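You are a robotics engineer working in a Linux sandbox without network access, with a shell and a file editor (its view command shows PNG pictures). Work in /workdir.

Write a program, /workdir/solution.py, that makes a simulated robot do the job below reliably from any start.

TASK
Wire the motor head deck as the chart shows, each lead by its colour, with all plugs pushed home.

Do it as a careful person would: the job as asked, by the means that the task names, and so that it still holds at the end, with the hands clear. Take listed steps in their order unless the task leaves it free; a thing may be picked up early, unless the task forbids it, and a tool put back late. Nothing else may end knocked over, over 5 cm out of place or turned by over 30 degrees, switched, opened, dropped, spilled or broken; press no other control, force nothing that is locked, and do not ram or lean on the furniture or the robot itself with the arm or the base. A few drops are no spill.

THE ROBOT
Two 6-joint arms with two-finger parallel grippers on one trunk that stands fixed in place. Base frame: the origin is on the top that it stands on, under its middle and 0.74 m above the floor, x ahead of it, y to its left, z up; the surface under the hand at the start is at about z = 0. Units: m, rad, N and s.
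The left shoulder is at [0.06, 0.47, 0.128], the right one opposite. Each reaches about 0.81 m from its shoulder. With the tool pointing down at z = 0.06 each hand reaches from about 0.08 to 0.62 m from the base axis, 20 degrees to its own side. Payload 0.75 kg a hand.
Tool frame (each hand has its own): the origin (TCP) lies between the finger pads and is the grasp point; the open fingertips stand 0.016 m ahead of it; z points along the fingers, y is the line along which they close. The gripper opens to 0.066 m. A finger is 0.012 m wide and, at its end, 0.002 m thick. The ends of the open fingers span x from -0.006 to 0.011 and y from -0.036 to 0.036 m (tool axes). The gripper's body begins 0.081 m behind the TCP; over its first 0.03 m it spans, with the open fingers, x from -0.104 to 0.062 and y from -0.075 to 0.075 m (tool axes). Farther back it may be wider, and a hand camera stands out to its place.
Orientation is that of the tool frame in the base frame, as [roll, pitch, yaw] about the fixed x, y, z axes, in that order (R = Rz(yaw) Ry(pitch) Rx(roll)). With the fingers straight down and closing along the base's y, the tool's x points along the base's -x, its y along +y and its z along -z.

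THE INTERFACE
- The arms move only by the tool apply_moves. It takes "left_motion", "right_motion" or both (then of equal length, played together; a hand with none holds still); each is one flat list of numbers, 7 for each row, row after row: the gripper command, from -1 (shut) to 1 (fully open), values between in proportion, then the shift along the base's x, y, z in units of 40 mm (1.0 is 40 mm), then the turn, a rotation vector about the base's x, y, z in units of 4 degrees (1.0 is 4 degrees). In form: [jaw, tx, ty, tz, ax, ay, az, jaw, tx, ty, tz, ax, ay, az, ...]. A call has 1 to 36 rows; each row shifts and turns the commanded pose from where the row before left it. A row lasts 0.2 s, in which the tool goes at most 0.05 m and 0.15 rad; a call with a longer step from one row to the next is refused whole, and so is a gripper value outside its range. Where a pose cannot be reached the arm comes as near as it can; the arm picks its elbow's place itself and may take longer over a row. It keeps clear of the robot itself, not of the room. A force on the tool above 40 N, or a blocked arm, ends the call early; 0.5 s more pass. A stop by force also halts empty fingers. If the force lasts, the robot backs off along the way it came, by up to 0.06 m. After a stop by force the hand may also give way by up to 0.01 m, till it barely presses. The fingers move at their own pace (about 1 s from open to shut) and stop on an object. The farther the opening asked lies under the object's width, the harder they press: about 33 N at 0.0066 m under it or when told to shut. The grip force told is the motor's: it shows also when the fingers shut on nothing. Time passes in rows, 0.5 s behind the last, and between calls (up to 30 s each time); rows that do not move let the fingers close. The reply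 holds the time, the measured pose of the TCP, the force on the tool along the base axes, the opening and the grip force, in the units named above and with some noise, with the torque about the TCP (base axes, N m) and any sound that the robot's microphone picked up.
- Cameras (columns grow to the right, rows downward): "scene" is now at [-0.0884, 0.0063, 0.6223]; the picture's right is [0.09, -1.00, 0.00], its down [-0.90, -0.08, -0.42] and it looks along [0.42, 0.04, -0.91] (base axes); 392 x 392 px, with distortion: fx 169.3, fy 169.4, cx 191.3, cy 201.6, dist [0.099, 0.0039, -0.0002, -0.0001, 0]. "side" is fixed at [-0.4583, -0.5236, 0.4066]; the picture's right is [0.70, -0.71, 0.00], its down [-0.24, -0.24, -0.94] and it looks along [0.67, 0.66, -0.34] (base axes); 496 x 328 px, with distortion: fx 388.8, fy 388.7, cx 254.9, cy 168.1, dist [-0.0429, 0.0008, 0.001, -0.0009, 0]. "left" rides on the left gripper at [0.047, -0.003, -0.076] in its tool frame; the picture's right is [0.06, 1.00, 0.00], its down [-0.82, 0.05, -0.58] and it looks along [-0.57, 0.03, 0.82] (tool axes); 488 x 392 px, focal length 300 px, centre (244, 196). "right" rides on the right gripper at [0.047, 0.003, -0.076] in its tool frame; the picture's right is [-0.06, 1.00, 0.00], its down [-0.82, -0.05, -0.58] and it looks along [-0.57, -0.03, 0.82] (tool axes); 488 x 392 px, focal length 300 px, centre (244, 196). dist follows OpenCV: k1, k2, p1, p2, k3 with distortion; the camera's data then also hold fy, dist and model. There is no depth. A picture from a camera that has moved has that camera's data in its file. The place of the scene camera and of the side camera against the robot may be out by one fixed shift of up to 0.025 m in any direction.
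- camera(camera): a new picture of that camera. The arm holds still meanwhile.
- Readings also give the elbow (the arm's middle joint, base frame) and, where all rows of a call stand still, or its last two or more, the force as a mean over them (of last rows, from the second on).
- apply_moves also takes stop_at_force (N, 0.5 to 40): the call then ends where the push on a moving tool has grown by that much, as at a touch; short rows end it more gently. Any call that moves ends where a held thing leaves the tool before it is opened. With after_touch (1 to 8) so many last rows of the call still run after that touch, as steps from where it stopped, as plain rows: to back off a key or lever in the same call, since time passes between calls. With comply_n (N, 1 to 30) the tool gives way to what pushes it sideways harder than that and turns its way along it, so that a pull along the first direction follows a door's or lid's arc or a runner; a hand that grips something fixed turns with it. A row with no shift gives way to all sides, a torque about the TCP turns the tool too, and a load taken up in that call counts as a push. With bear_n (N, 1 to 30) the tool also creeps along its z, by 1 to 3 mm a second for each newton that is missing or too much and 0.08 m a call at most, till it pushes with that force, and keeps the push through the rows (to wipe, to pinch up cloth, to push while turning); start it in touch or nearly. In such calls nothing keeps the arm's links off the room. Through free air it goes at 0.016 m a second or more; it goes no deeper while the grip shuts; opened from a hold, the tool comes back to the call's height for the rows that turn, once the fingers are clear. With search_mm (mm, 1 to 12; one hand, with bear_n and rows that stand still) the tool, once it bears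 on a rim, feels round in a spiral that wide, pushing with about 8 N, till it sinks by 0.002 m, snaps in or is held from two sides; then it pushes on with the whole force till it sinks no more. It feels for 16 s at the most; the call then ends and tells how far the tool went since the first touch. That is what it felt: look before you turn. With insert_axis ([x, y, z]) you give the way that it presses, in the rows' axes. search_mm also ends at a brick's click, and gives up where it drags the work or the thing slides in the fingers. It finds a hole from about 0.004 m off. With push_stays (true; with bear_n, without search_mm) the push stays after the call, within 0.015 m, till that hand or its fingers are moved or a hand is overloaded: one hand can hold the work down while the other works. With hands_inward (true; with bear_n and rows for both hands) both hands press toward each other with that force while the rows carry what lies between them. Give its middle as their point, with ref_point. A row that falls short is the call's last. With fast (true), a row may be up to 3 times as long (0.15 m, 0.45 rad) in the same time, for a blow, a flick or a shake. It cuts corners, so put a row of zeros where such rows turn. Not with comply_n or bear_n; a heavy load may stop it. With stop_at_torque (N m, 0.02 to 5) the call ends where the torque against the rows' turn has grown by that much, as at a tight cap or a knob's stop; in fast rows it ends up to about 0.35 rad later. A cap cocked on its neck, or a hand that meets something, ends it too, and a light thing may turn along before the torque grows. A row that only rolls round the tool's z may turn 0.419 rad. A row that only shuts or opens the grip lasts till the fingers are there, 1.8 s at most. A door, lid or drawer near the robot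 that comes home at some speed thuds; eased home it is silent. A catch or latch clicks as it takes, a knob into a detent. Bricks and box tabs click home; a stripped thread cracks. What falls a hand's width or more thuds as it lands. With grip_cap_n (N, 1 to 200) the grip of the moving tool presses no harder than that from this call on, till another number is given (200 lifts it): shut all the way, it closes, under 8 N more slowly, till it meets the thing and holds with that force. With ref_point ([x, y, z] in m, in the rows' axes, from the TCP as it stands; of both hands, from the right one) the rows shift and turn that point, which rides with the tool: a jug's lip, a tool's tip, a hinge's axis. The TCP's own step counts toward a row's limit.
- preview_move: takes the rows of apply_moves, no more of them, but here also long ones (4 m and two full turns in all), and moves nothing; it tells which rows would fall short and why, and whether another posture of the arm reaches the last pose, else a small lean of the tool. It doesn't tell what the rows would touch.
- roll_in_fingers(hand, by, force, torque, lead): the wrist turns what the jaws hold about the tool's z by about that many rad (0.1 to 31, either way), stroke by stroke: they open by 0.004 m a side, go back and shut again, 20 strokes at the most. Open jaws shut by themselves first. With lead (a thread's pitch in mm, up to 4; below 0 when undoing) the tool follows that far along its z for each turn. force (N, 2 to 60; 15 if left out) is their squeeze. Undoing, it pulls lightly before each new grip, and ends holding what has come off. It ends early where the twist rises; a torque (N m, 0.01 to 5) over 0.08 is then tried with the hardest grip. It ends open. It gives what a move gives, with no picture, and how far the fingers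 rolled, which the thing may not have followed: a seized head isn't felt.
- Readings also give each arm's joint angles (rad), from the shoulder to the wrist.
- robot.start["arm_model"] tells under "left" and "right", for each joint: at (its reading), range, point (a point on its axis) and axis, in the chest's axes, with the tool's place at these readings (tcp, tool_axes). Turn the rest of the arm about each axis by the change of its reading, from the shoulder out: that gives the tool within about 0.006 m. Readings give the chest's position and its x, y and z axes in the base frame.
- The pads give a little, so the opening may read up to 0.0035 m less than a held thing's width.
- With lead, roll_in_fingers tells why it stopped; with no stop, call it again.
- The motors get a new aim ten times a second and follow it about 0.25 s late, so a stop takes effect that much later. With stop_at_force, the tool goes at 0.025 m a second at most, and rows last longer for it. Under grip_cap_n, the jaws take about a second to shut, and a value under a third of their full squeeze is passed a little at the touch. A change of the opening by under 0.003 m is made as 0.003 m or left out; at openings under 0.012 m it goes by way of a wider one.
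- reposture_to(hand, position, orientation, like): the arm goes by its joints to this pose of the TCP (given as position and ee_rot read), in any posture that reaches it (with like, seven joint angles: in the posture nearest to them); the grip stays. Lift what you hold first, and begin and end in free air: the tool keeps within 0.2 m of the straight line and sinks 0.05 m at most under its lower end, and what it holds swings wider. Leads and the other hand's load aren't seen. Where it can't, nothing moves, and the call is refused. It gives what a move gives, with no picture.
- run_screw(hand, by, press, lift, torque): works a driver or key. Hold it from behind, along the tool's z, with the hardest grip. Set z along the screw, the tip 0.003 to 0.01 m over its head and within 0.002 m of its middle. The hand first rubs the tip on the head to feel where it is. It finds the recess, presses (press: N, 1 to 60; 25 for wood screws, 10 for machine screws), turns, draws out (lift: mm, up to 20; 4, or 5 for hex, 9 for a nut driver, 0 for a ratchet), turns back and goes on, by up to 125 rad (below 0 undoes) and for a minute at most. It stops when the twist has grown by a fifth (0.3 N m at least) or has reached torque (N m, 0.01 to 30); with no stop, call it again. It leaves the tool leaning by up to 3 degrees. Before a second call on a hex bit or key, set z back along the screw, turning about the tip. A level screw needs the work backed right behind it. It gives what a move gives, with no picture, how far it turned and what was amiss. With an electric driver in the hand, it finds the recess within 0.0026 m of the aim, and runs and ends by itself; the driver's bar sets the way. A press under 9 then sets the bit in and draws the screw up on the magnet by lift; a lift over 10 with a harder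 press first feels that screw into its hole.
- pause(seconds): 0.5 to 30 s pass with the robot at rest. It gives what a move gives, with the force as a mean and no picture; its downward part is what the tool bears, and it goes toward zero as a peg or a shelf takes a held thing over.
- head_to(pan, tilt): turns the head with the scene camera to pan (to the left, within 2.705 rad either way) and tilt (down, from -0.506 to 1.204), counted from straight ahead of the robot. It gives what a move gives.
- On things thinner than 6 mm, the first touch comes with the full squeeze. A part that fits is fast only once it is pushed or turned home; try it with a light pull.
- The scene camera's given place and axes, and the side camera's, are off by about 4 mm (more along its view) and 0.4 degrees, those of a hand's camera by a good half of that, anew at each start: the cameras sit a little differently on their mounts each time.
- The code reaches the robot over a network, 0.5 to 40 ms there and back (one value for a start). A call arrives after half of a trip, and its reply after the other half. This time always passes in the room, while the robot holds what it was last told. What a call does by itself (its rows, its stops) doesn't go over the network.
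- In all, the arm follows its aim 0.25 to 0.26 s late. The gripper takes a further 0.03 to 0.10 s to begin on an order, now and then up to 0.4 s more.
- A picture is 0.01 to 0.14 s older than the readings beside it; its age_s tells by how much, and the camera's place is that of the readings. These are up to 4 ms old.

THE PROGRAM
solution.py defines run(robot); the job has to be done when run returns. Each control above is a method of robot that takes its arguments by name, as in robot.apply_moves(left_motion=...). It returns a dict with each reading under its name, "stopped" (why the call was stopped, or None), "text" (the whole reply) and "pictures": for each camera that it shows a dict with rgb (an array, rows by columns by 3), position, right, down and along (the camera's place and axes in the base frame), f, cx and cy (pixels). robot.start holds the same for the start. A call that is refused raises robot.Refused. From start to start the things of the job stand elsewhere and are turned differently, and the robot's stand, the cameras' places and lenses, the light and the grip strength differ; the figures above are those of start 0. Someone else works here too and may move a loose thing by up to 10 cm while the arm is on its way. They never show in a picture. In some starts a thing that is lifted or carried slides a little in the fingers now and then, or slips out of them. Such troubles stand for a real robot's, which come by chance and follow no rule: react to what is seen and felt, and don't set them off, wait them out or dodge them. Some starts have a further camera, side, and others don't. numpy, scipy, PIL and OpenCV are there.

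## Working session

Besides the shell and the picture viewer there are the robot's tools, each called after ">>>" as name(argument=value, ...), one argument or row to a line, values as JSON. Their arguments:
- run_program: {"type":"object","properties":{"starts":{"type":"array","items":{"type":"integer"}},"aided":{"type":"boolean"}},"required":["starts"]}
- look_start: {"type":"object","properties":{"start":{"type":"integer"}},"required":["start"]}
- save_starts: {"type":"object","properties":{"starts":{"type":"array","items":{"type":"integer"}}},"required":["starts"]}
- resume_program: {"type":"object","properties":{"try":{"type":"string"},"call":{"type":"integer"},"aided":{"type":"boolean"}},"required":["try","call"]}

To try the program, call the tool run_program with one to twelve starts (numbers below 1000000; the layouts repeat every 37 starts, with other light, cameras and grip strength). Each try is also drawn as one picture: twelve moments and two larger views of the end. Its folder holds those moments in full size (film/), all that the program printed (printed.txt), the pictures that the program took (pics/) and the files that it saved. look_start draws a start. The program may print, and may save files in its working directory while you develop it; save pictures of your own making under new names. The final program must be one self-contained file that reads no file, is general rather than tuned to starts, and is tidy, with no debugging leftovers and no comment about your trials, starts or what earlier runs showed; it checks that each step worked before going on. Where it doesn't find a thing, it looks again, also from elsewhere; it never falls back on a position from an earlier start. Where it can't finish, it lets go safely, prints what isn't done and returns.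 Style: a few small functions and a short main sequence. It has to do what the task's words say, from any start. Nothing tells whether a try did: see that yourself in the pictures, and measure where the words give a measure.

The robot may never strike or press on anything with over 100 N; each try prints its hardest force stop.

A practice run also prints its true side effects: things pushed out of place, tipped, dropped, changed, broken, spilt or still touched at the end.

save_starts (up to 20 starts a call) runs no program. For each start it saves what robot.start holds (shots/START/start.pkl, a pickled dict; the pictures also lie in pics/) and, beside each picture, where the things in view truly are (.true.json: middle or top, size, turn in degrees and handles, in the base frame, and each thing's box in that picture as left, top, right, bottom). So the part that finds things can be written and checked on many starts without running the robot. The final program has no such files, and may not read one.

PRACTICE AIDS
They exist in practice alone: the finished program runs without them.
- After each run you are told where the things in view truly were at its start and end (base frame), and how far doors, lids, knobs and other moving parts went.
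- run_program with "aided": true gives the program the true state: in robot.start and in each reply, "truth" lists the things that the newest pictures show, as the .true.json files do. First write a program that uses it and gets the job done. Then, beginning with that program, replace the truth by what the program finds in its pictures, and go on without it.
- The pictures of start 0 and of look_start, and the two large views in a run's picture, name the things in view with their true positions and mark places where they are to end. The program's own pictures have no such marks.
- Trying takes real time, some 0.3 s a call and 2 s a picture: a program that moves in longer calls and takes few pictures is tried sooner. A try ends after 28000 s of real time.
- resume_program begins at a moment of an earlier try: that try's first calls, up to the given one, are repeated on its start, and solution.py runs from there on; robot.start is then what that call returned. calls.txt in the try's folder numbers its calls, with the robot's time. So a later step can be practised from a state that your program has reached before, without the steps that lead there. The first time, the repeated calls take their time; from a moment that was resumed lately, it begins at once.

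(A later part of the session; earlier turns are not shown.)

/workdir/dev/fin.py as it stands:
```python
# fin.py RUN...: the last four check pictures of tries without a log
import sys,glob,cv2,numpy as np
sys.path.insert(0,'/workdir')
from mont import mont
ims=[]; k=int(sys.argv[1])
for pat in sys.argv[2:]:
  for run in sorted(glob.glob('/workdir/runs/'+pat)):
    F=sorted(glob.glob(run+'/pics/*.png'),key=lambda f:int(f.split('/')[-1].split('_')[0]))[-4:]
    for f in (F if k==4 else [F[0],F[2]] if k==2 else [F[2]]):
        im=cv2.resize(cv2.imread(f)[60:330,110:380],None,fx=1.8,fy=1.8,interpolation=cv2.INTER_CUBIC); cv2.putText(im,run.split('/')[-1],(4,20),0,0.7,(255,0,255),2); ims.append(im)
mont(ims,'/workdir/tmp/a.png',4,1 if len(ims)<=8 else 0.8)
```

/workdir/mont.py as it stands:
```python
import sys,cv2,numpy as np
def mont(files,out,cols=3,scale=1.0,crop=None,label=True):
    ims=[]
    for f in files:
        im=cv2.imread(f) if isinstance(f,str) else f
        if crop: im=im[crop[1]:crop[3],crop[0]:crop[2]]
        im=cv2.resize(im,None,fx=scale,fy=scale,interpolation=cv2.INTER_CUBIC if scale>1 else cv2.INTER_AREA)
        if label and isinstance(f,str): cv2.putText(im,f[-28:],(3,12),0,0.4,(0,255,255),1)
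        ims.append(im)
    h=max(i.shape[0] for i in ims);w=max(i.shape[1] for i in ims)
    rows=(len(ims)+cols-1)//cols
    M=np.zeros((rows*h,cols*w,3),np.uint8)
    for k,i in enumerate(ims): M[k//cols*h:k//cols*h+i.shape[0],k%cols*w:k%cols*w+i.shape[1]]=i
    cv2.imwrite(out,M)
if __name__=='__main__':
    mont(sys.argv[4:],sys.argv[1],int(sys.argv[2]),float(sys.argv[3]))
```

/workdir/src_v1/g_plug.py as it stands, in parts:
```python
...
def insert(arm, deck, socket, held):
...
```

>>> run_program(
  starts=[237,201,202,203],
)

```text
start 237: the program ran to its end; ended at 931 s after 641 calls; force stops 0; side effects: none; picture: runs/052_start237/film.png
truly, at the start (base frame, m): brown lead middle [0.196, 0.217, 0.002]; brown bullet plug middle [0.097, 0.207, 0.006], turned -75.0 degrees; brown bullet plug middle [0.125, 0.18, 0.006], turned -75.0 degrees; black lead middle [0.231, -0.196, 0.002]; black bullet plug middle [0.132, -0.185, 0.006], turned -88.0 degrees; black bullet plug middle [0.154, -0.218, 0.006], turned -88.0 degrees; blue lead middle [0.083, 0.235, 0.002]; blue bullet plug middle [-0.011, 0.186, 0.006], turned -62.0 degrees; blue bullet plug middle [0.022, 0.165, 0.006], turned -62.0 degrees; green lead middle [0.25, 0.376, 0.002]; green bullet plug middle [0.151, 0.379, 0.006], turned -83.0 degrees; green bullet plug middle [0.175, 0.348, 0.006], turned -83.0 degrees; red lead middle [0.14, -0.263, 0.002]; red bullet plug middle [0.032, -0.278, 0.006], turned -74.0 degrees; red bullet plug middle [0.06, -0.305, 0.006], turned -74.0 degrees; white lead middle [0.284, -0.462, 0.002]
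truly, at the end (base frame, m): brown lead middle [0.136, 0.063, 0.076]; brown bullet plug middle [0.088, 0.017, 0.054], turned 84.0 degrees; brown bullet plug middle [0.148, 0.104, 0.05], turned -125.0 degrees; black lead middle [0.132, 0.008, 0.064]; black bullet plug middle [0.158, -0.055, 0.05], turned 38.0 degrees; black bullet plug middle [0.088, -0.017, 0.054], turned 97.0 degrees; blue lead middle [0.15, 0.025, 0.071]; blue bullet plug middle [0.148, 0.072, 0.05], turned 114.0 degrees; blue bullet plug middle [0.158, -0.089, 0.05], turned 34.0 degrees; green lead middle [0.195, 0.025, 0.099]; green bullet plug middle [0.148, 0.04, 0.05], turned 103.0 degrees; green bullet plug middle [0.22, 0.088, 0.064], turned -107.0 degrees; red lead middle [0.214, 0.026, 0.081]; red bullet plug middle [0.22, 0.056, 0.064], turned 136.0 degrees; red bullet plug middle [0.204, -0.055, 0.05], turned -69.0 degrees; white lead middle [0.235, 0.009, 0.082]
The brown lead needs another try: the fingers may have caught a cord with the plug.
Done: every plug has snapped home as the chart shows.

start 201: the program ran to its end; ended at 1076 s after 777 calls; force stops 0; side effects: none; picture: runs/052_start201/film.png
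truly, at the start (base frame, m): brown lead middle [0.402, 0.33, 0.002]; brown bullet plug middle [0.305, 0.348, 0.006], turned -91.0 degrees; brown bullet plug middle [0.324, 0.313, 0.006], turned -91.0 degrees; black lead middle [0.334, -0.132, 0.002]; black bullet plug middle [0.236, -0.117, 0.006], turned -89.0 degrees; black bullet plug middle [0.257, -0.151, 0.006], turned -89.0 degrees; blue lead middle [0.305, 0.44, 0.002]; blue bullet plug middle [0.204, 0.403, 0.006], turned -62.0 degrees; green lead middle [0.408, 0.51, 0.002]; green bullet plug middle [0.338, 0.471, 0.006], turned -73.0 degrees; red lead middle [0.224, -0.07, 0.002]; red bullet plug middle [0.116, -0.052, 0.006], turned -91.0 degrees; red bullet plug middle [0.135, -0.086, 0.006], turned -91.0 degrees; white lead middle [0.284, -0.331, 0.002]; white bullet plug middle [0.195, -0.267, 0.006], turned -117.0 degrees; white bullet plug middle [0.197, -0.307, 0.006], turned -117.0 degrees
truly, at the end (base frame, m): brown lead middle [0.292, 0.134, 0.064]; brown bullet plug middle [0.238, 0.117, 0.054], turned -139.0 degrees; brown bullet plug middle [0.298, 0.204, 0.05], turned -88.0 degrees; black lead middle [0.249, 0.061, 0.064]; black bullet plug middle [0.238, 0.083, 0.054], turned 162.0 degrees; black bullet plug middle [0.308, 0.045, 0.05], turned -67.0 degrees; blue lead middle [0.329, 0.085, 0.054]; blue bullet plug middle [0.308, 0.011, 0.05], turned -171.0 degrees; blue bullet plug middle [0.298, 0.172, 0.05], turned -81.0 degrees; green lead middle [0.346, 0.186, 0.067]; green bullet plug middle [0.37, 0.188, 0.064], turned -100.0 degrees; green bullet plug middle [0.298, 0.14, 0.05], turned -14.0 degrees; red lead middle [0.375, 0.145, 0.082]; red bullet plug middle [0.354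, 0.045, 0.05], turned -76.0 degrees; red bullet plug middle [0.37, 0.156, 0.064], turned -4.0 degrees; white lead middle [0.352, 0.102, 0.074]
Done: every plug has snapped home as the chart shows.

start 202: the program ran to its end; ended at 998 s after 700 calls; force stops 0; side effects: none; picture: runs/052_start202/film.png
truly, at the start (base frame, m): brown lead middle [0.338, 0.226, 0.002]; brown bullet plug middle [0.253, 0.261, 0.006], turned -119.0 degrees; brown bullet plug middle [0.254, 0.222, 0.006], turned -119.0 degrees; black lead middle [0.318, -0.157, 0.002]; black bullet plug middle [0.229, -0.114, 0.006], turned -106.0 degrees; black bullet plug middle [0.238, -0.152, 0.006], turned -106.0 degrees; blue lead middle [0.434, 0.386, 0.002]; blue bullet plug middle [0.327, 0.364, 0.006], turned -70.0 degrees; blue bullet plug middle [0.358, 0.339, 0.006], turned -70.0 degrees; green lead middle [0.24, 0.269, 0.002]; green bullet plug middle [0.158, 0.325, 0.006], turned -115.0 degrees; green bullet plug middle [0.162, 0.285, 0.006], turned -115.0 degrees; red lead middle [0.271, -0.209, 0.002]; red bullet plug middle [0.172, -0.162, 0.006], turned -107.0 degrees; red bullet plug middle [0.181, -0.201, 0.006], turned -107.0 degrees; white lead middle [0.277, -0.339, 0.002]
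truly, at the end (base frame, m): brown lead middle [0.254, 0.088, 0.093]; brown bullet plug middle [0.248, 0.154, 0.05], turned -127.0 degrees; brown bullet plug middle [0.188, 0.067, 0.054], turned -99.0 degrees; black lead middle [0.249, 0.047, 0.065]; black bullet plug middle [0.188, 0.033, 0.054], turned -54.0 degrees; black bullet plug middle [0.258, -0.005, 0.05], turned 25.0 degrees; blue lead middle [0.241, 0.045, 0.082]; blue bullet plug middle [0.258, -0.039, 0.05], turned 83.0 degrees; blue bullet plug middle [0.248, 0.122, 0.05], turned -89.0 degrees; green lead middle [0.295, 0.149, 0.083]; green bullet plug middle [0.248, 0.09, 0.05], turned -157.0 degrees; green bullet plug middle [0.32, 0.138, 0.064], turned -99.0 degrees; red lead middle [0.29, 0.056, 0.086]; red bullet plug middle [0.32, 0.106, 0.064], turned 125.0 degrees; red bullet plug middle [0.304, -0.005, 0.05], turned -70.0 degrees; white lead middle [0.304, 0.056, 0.066]
The blue lead needs another try: the plug does not sit in the fingers as needed.
Done: every plug has snapped home as the chart shows.

start 203: the program ran to its end; ended at 973 s after 673 calls; force stops 0; side effects: none; picture: runs/052_start203/film.png
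truly, at the start (base frame, m): brown lead middle [0.306, 0.13, 0.002]; brown bullet plug middle [0.21, 0.154, 0.006], turned -95.0 degrees; brown bullet plug middle [0.227, 0.119, 0.006], turned -95.0 degrees; black lead middle [0.364, -0.206, 0.009]; black bullet plug middle [0.273, -0.238, 0.006], turned -66.0 degrees; black bullet plug middle [0.305, -0.261, 0.006], turned -66.0 degrees; blue lead middle [0.212, 0.218, 0.002]; blue bullet plug middle [0.103, 0.225, 0.006], turned -85.0 degrees; blue bullet plug middle [0.126, 0.193, 0.006], turned -85.0 degrees; green lead middle [0.342, 0.29, 0.002]; green bullet plug middle [0.251, 0.329, 0.006], turned -104.0 degrees; green bullet plug middle [0.262, 0.291, 0.006], turned -104.0 degrees; red lead middle [0.297, -0.272, 0.002]; red bullet plug middle [0.195, -0.31, 0.006], turned -61.0 degrees; red bullet plug middle [0.229, -0.331, 0.006], turned -61.0 degrees; white lead middle [0.38, -0.439, 0.002]
truly, at the end (base frame, m): brown lead middle [0.208, 0.002, 0.055]; brown bullet plug middle [0.248, 0.054, 0.05], turned 148.0 degrees; brown bullet plug middle [0.188, -0.033, 0.054], turned -15.0 degrees; black lead middle [0.221, -0.07, 0.058]; black bullet plug middle [0.258, -0.105, 0.05], turned 44.0 degrees; black bullet plug middle [0.188, -0.067, 0.054], turned 80.0 degrees; blue lead middle [0.248, -0.037, 0.064]; blue bullet plug middle [0.248, 0.022, 0.05], turned 114.0 degrees; blue bullet plug middle [0.258, -0.139, 0.05], turned 58.0 degrees; green lead middle [0.263, 0.024, 0.081]; green bullet plug middle [0.32, 0.038, 0.064], turned 122.0 degrees; green bullet plug middle [0.248, -0.01, 0.05], turned -18.0 degrees; red lead middle [0.298, -0.015, 0.078]; red bullet plug middle [0.32, 0.006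, 0.064], turned 92.0 degrees; red bullet plug middle [0.304, -0.105, 0.05], turned -70.0 degrees; white lead middle [0.338, -0.045, 0.082]
Done: every plug has snapped home as the chart shows.
```

```bash
cd /workdir; cmp solution.py runs/052_start203/solution.py && echo same; python3 dev/fin.py 2 '052_*'; python3 - <<'E'
import glob,cv2,sys
sys.path.insert(0,'.')
from mont import mont
ims=[]
for run in sorted(glob.glob('runs/052_*')):
    F=sorted(glob.glob(run+'/film/*.png'))
    ims+=[cv2.imread(F[1])[:,120:520],cv2.imread(F[-1])[:,120:520]]
mont(ims,'tmp/b.png',4,1.1)
E
```

```text
same
```

View /workdir/tmp/a.png

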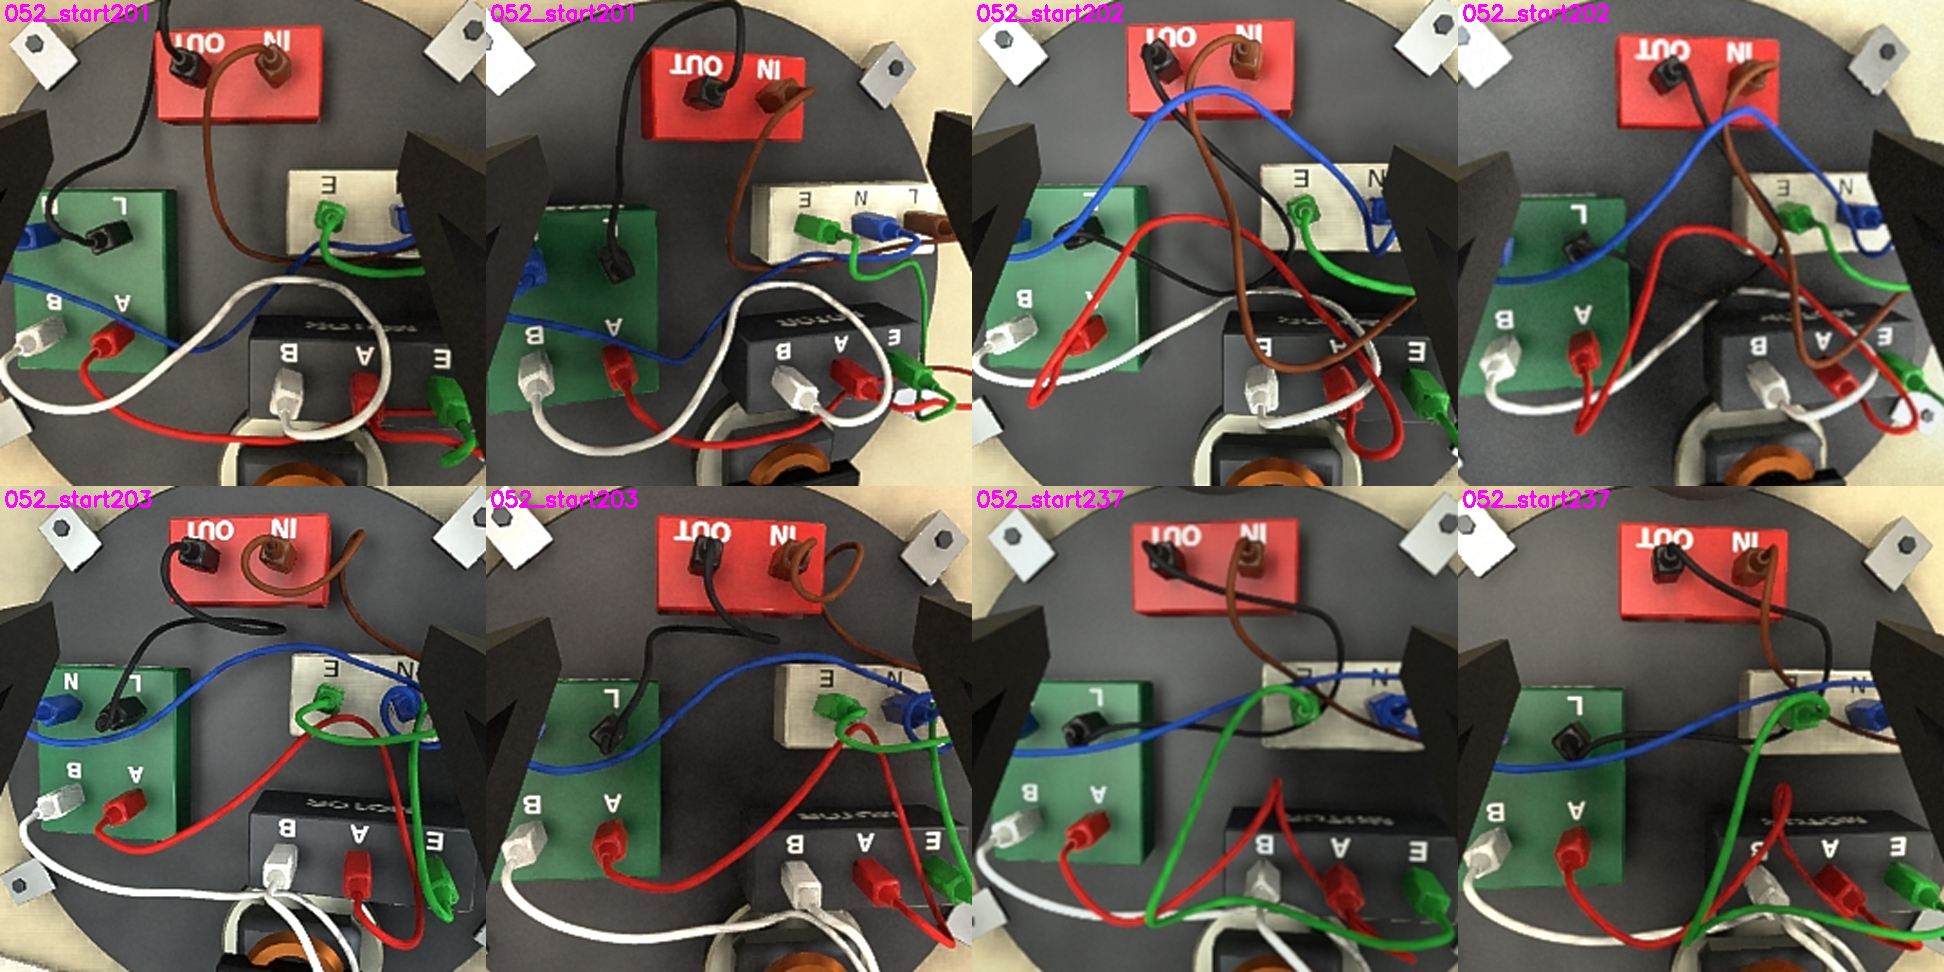

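View /workdir/tmp/b.png

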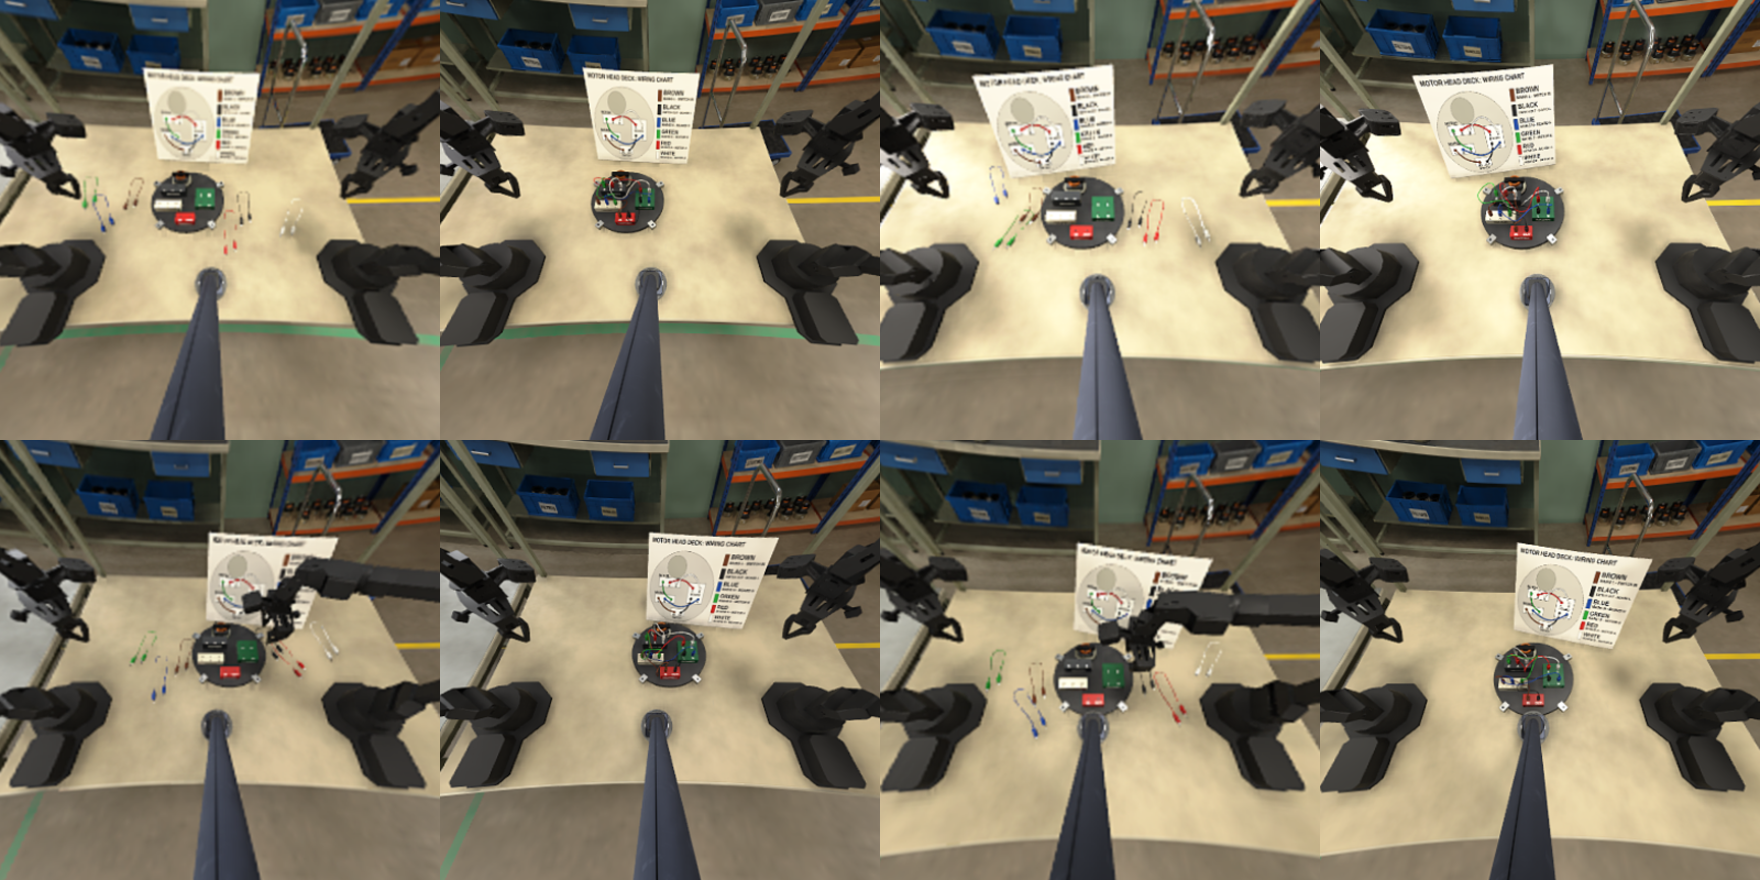

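```bash
cd /workdir && cmp solution.py runs/052_start203/solution.py && echo same && wc -l solution.py && ls runs | tail -5
```

```text
same
1322 solution.py
051_start34
052_start201
052_start202
052_start203
052_start237
```

>>> run_program(
  starts=[204,205,206,226],
)

```text
start 204: the program ran to its end; ended at 950 s after 680 calls; force stops 0; side effects: none; picture: runs/053_start204/film.png
truly, at the start (base frame, m): brown lead middle [0.468, 0.209, 0.002]; brown bullet plug middle [0.369, 0.2, 0.006], turned -75.0 degrees; brown bullet plug middle [0.397, 0.172, 0.006], turned -75.0 degrees; black lead middle [0.21, -0.123, 0.011]; black bullet plug middle [0.118, -0.145, 0.006], turned -74.0 degrees; black bullet plug middle [0.147, -0.173, 0.006], turned -74.0 degrees; blue lead middle [0.28, 0.239, 0.002]; blue bullet plug middle [0.188, 0.298, 0.006], turned -114.0 degrees; blue bullet plug middle [0.192, 0.259, 0.006], turned -114.0 degrees; green lead middle [0.385, 0.34, 0.002]; green bullet plug middle [0.291, 0.371, 0.006], turned -99.0 degrees; green bullet plug middle [0.305, 0.335, 0.006], turned -99.0 degrees; red lead middle [0.4, -0.258, 0.002]; red bullet plug middle [0.292, -0.275, 0.006], turned -73.0 degrees; red bullet plug middle [0.322, -0.301, 0.006], turned -73.0 degrees; white lead middle [0.458, -0.374, 0.002]
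truly, at the end (base frame, m): brown lead middle [0.259, 0.053, 0.057]; brown bullet plug middle [0.298, 0.104, 0.05], turned 145.0 degrees; brown bullet plug middle [0.238, 0.017, 0.054], turned -7.0 degrees; black lead middle [0.269, -0.038, 0.056]; black bullet plug middle [0.308, -0.055, 0.05], turned 38.0 degrees; black bullet plug middle [0.238, -0.017, 0.054], turned 29.0 degrees; blue lead middle [0.28, -0.033, 0.073]; blue bullet plug middle [0.298, 0.072, 0.05], turned -86.0 degrees; blue bullet plug middle [0.308, -0.089, 0.05], turned -15.0 degrees; green lead middle [0.313, 0.072, 0.081]; green bullet plug middle [0.37, 0.088, 0.064], turned 133.0 degrees; green bullet plug middle [0.298, 0.04, 0.05], turned -21.0 degrees; red lead middle [0.383, 0.043, 0.082]; red bullet plug middle [0.354, -0.055, 0.05], turned -72.0 degrees; red bullet plug middle [0.37, 0.056, 0.064], turned -70.0 degrees; white lead middle [0.354, 0.003, 0.07]
Done: every plug has snapped home as the chart shows.

start 205: the program ran to its end; ended at 996 s after 710 calls; force stops 0; side effects: none; picture: runs/053_start205/film.png
truly, at the start (base frame, m): brown lead middle [0.265, 0.213, 0.002]; brown bullet plug middle [0.178, 0.225, 0.006], turned -110.0 degrees; brown bullet plug middle [0.186, 0.186, 0.006], turned -109.0 degrees; black lead middle [0.377, -0.173, 0.002]; black bullet plug middle [0.278, -0.176, 0.006], turned -79.0 degrees; black bullet plug middle [0.304, -0.206, 0.006], turned -79.0 degrees; blue lead middle [0.231, 0.315, 0.002]; blue bullet plug middle [0.13, 0.357, 0.006], turned -104.0 degrees; blue bullet plug middle [0.141, 0.319, 0.006], turned -104.0 degrees; green lead middle [0.376, 0.446, 0.002]; green bullet plug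 middle [0.282, 0.413, 0.006], turned -61.0 degrees; green bullet plug middle [0.316, 0.393, 0.006], turned -61.0 degrees; red lead middle [0.238, -0.215, 0.002]; red bullet plug middle [0.133, -0.183, 0.006], turned -91.0 degrees; red bullet plug middle [0.152, -0.217, 0.006], turned -91.0 degrees; white lead middle [0.403, -0.352, 0.002]
truly, at the end (base frame, m): brown lead middle [0.204, 0.112, 0.061]; brown bullet plug middle [0.248, 0.154, 0.05], turned 142.0 degrees; brown bullet plug middle [0.188, 0.067, 0.054], turned -57.0 degrees; black lead middle [0.221, -0.003, 0.051]; black bullet plug middle [0.258, -0.005, 0.05], turned -55.0 degrees; black bullet plug middle [0.188, 0.033, 0.054], turned -7.0 degrees; blue lead middle [0.279, 0.034, 0.055]; blue bullet plug middle [0.258, -0.039, 0.05], turned -178.0 degrees; blue bullet plug middle [0.248, 0.122, 0.05], turned -82.0 degrees; green lead middle [0.31, 0.102, 0.126]; green bullet plug middle [0.248, 0.09, 0.05], turned 166.0 degrees; green bullet plug middle [0.32, 0.138, 0.064], turned -102.0 degrees; red lead middle [0.345, 0.053, 0.073]; red bullet plug middle [0.32, 0.106, 0.064], turned -64.0 degrees; red bullet plug middle [0.304, -0.005, 0.05], turned -105.0 degrees; white lead middle [0.331, 0.061, 0.086]
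The black lead needs another try: the fingers may have caught a cord with the plug.
Done: every plug has snapped home as the chart shows.

start 206: the program ran to its end; ended at 930 s after 718 calls; force stops 0; side effects: none; picture: runs/053_start206/film.png
truly, at the start (base frame, m): brown lead middle [0.166, 0.189, 0.002]; brown bullet plug middle [0.071, 0.16, 0.006], turned -65.0 degrees; brown bullet plug middle [0.103, 0.139, 0.006], turned -64.0 degrees; black lead middle [0.329, -0.205, 0.002]; black bullet plug middle [0.231, -0.197, 0.006], turned -85.0 degrees; black bullet plug middle [0.253, -0.229, 0.006], turned -85.0 degrees; blue lead middle [0.171, 0.232, 0.003]; blue bullet plug middle [0.065, 0.26, 0.006], turned -97.0 degrees; blue bullet plug middle [0.083, 0.223, 0.006], turned -97.0 degrees; green lead middle [0.164, 0.3, 0.002]; green bullet plug middle [0.074, 0.341, 0.006], turned -105.0 degrees; green bullet plug middle [0.085, 0.303, 0.006], turned -105.0 degrees; red lead middle [0.188, -0.228, 0.002]; red bullet plug middle [0.082, -0.214, 0.006], turned -64.0 degrees; red bullet plug middle [0.115, -0.236, 0.006], turned -64.0 degrees; white lead middle [0.139, -0.325, 0.002]
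truly, at the end (base frame, m): brown lead middle [0.168, 0.076, 0.057]; brown bullet plug middle [0.138, 0.017, 0.054], turned -167.0 degrees; brown bullet plug middle [0.198, 0.104, 0.05], turned -128.0 degrees; black lead middle [0.168, -0.052, 0.053]; black bullet plug middle [0.208, -0.055, 0.05], turned -48.0 degrees; black bullet plug middle [0.138, -0.017, 0.054], turned -38.0 degrees; blue lead middle [0.219, 0.006, 0.059]; blue bullet plug middle [0.198, 0.072, 0.05], turned -90.0 degrees; blue bullet plug middle [0.208, -0.089, 0.05], turned -106.0 degrees; green lead middle [0.248, 0.099, 0.086]; green bullet plug middle [0.198, 0.04, 0.05], turned -157.0 degrees; green bullet plug middle [0.27, 0.088, 0.064], turned -102.0 degrees; red lead middle [0.299, 0.012, 0.072]; red bullet plug middle [0.27, 0.056, 0.064], turned -91.0 degrees; red bullet plug middle [0.254, -0.055, 0.05], turned -45.0 degrees; white lead middle [0.283, 0.007, 0.082]
The black lead needs another try: the fingers may have caught a cord with the plug.
The white lead needs another try: the fingers met something beside it.
Done: every plug has snapped home as the chart shows.

start 226: the program ran to its end; ended at 1060 s after 715 calls; force stops 0; side effects: none; picture: runs/053_start226/film.png
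truly, at the start (base frame, m): brown lead middle [0.093, 0.152, 0.002]; brown bullet plug middle [-0.006, 0.14, 0.006], turned -74.0 degrees; brown bullet plug middle [0.023, 0.113, 0.006], turned -74.0 degrees; black lead middle [0.265, -0.262, 0.002]; black bullet plug middle [0.167, -0.267, 0.006], turned -78.0 degrees; black bullet plug middle [0.193, -0.296, 0.006], turned -78.0 degrees; blue lead middle [0.13, 0.219, 0.002]; blue bullet plug middle [0.034, 0.271, 0.006], turned -110.0 degrees; blue bullet plug middle [0.041, 0.232, 0.006], turned -110.0 degrees; green lead middle [0.221, 0.294, 0.002]; green bullet plug middle [0.13, 0.333, 0.006], turned -104.0 degrees; green bullet plug middle [0.141, 0.295, 0.006], turned -104.0 degrees; red lead middle [0.085, -0.311, 0.002]; red bullet plug middle [-0.005, -0.249, 0.006], turned -117.0 degrees; red bullet plug middle [-0.002, -0.288, 0.006], turned -117.0 degrees; white lead middle [0.317, -0.503, 0.002]
truly, at the end (base frame, m): brown lead middle [0.109, -0.022, 0.065]; brown bullet plug middle [0.088, -0.033, 0.054], turned 45.0 degrees; brown bullet plug middle [0.148, 0.054, 0.05], turned 137.0 degrees; black lead middle [0.119, -0.105, 0.052]; black bullet plug middle [0.158, -0.105, 0.05], turned -64.0 degrees; black bullet plug middle [0.088, -0.067, 0.054], turned 12.0 degrees; blue lead middle [0.142, -0.049, 0.059]; blue bullet plug middle [0.148, 0.022, 0.05], turned 112.0 degrees; blue bullet plug middle [0.158, -0.139, 0.05], turned 60.0 degrees; green lead middle [0.162, 0.002, 0.083]; green bullet plug middle [0.22, 0.038, 0.064], turned -100.0 degrees; green bullet plug middle [0.148, -0.01, 0.052], turned -33.0 degrees; red lead middle [0.249, -0.048, 0.076]; red bullet plug middle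 [0.22, 0.006, 0.064], turned -87.0 degrees; red bullet plug middle [0.204, -0.105, 0.05], turned -110.0 degrees; white lead middle [0.241, -0.047, 0.084]
The blue lead needs another try: the fingers met something beside it.
Done: every plug has snapped home as the chart shows.
```

```bash
cd /workdir && cmp solution.py runs/053_start226/solution.py && echo same && python3 dev/fin.py 2 '053_*' && ls runs/053_start226
```

```text
same
calls.txt
film
film.png
pics
printed.txt
solution.py
```

View /workdir/tmp/a.png

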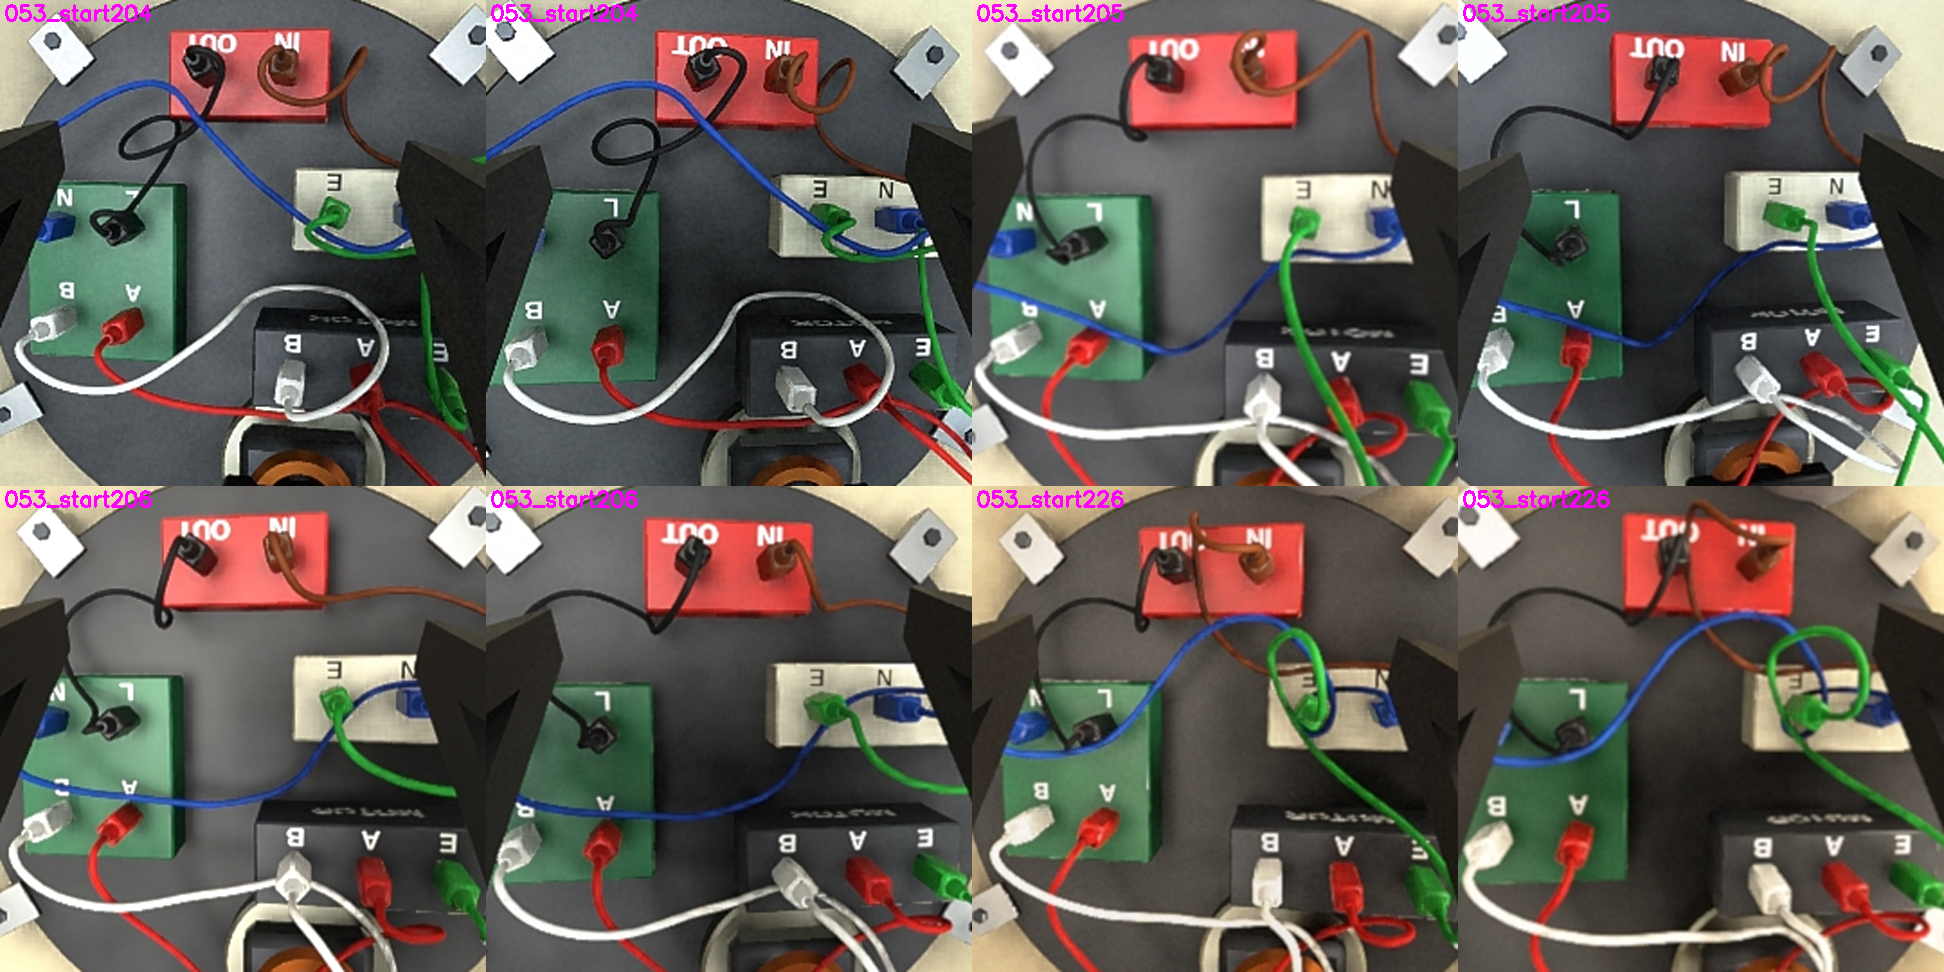

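```bash
cd /workdir && cat runs/053_start226/printed.txt; grep -n -i "camera\|click\|snap" runs/053_start226/calls.txt | cut -c1-170 | head -150; cat dev/pm.py
```

```text
The blue lead needs another try: the fingers met something beside it.
Done: every plug has snapped home as the chart shows.
2:2 1.2 s camera
4:4 4.8 s camera
6:6 6.8 s camera
8:8 9.2 s camera
10:10 11.2 s camera
12:12 15.9 s camera
14:14 18.1 s camera
16:16 20.1 s camera
18:18 22.0 s camera
21:21 32.1 s camera
23:23 35.2 s camera
25:25 37.6 s camera
27:27 40.6 s camera
29:29 45.3 s camera
31:31 47.7 s camera
33:33 50.0 s camera
35:35 52.2 s camera
38:38 60.3 s camera
40:40 62.8 s camera
42:42 65.5 s camera
44:44 67.8 s camera
46:46 69.7 s camera
48:48 71.6 s camera
50:50 73.3 s camera
52:52 75.2 s camera
54:54 77.3 s camera
56:56 79.6 s camera
58:58 81.1 s camera
60:60 83.0 s camera
62:62 84.7 s camera
64:64 86.6 s camera
66:66 100.2 s camera
70:70 102.2 s camera
83:83 124.5 s camera
85:85 125.5 s camera
92:92 149.6 s camera
100:100 160.9 s camera
109:109 170.6 s camera
113:113 174.5 s camera
127:127 191.9 s camera
129:129 192.8 s camera
134:134 211.5 s camera
141:141 221.8 s camera
150:150 231.5 s camera
152:152 233.6 s camera
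160:160 235.9 s camera
177:177 251.4 s camera
179:179 252.3 s camera
186:186 272.0 s camera
193:193 282.3 s camera
197:197 287.9 s camera
199:199 288.9 s camera
206:206 308.7 s camera
213:213 313.1 s camera
221:221 321.7 s camera
225:225 326.8 s camera
239:239 345.7 s camera
241:241 346.6 s camera
246:246 364.6 s camera
256:256 377.2 s camera
266:266 386.8 s camera
268:268 389.1 s camera
272:272 391.8 s camera
284:284 406.9 s camera
286:286 407.8 s camera
293:293 428.4 s camera
301:301 439.6 s camera
310:310 449.4 s camera
312:312 450.7 s camera
316:316 455.3 s camera
331:331 475.3 s camera
333:333 476.3 s camera
338:338 494.1 s camera
346:346 505.3 s camera
357:357 517.9 s camera
359:359 520.0 s camera
363:363 521.9 s camera
377:377 542.4 s camera
379:379 543.4 s camera
386:386 562.5 s camera
393:393 572.8 s camera
401:401 582.8 s camera
405:405 586.5 s camera
419:419 604.9 s camera
421:421 605.8 s camera
427:427 625.8 s camera
439:439 639.8 s camera
443:443 645.4 s camera
445:445 646.4 s camera
451:451 666.5 s camera
457:457 670.1 s camera
461:461 675.8 s camera
463:463 676.8 s camera
469:469 696.7 s camera
483:483 712.1 s camera
492:492 722.6 s camera
494:494 724.7 s camera
498:498 726.6 s camera
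510:510 744.1 s camera
512:512 745.1 s camera
519:519 765.1 s camera
526:526 775.6 s camera
535:535 786.7 s camera
539:539 790.0 s camera
548:548 799.0 s camera
552:552 801.9 s camera
564:564 818.8 s camera
566:566 819.7 s camera
572:572 841.1 s camera
579:579 851.4 s camera
588:588 860.4 s camera
592:592 862.9 s camera
606:606 880.6 s camera
608:608 881.6 s camera
615:615 900.5 s camera
623:623 911.5 s camera
631:631 919.0 s camera
635:635 921.9 s camera
647:647 938.2 s camera
649:649 939.2 s camera
654:654 957.6 s camera
662:662 968.5 s camera
666:666 976.2 s camera
668:668 977.1 s camera
673:673 995.6 s camera
680:680 1000.0 s camera
684:684 1007.5 s camera
686:686 1008.5 s camera
691:691 1027.2 s camera
698:698 1037.6 s camera
707:707 1049.5 s camera
709:709 1050.8 s camera
712:712 1056.3 s camera
714:714 1057.8 s camera
# pm.py RUN FROM TO [cols] [scale]: the pictures of a try between two calls (or a list a,b,c)
import sys,glob,cv2,json,numpy as np
sys.path.insert(0,'/workdir')
from mont import mont
run=sys.argv[1]; C=[(int(l.split()[0]),l.split()[1]) for l in open(f'/workdir/runs/{run}/calls.txt') if l.split()[-1]=='camera']
sel=(lambda n:n in map(int,sys.argv[2].strip(',').split(','))) if ',' in sys.argv[2] else (lambda n:int(sys.argv[2])<=n<=int(sys.argv[3]))
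ims=[]
F=[f for f in sorted(glob.glob(f'/workdir/runs/{run}/pics/*.png'),key=lambda f:int(f.split('/')[-1].split('_')[0])) if '/000_' not in f]
assert len(F)==len(C),(len(F),len(C))
for f,(n,t) in zip(F,C):
    if sel(n):
        im=cv2.imread(f); j=json.load(open(f[:-3]+'json'))
        cv2.putText(im,f"#{n} {t}s",(4,385),0,0.8,(255,0,255),2); ims.append(im); print(n,t,f.split('/')[-1][:-4],j['position'],end='; ')
mont(ims,'/workdir/tmp/a.png',int(sys.argv[4]) if len(sys.argv)>4 else 5,float(sys.argv[5]) if len(sys.argv)>5 else 0.6)
```

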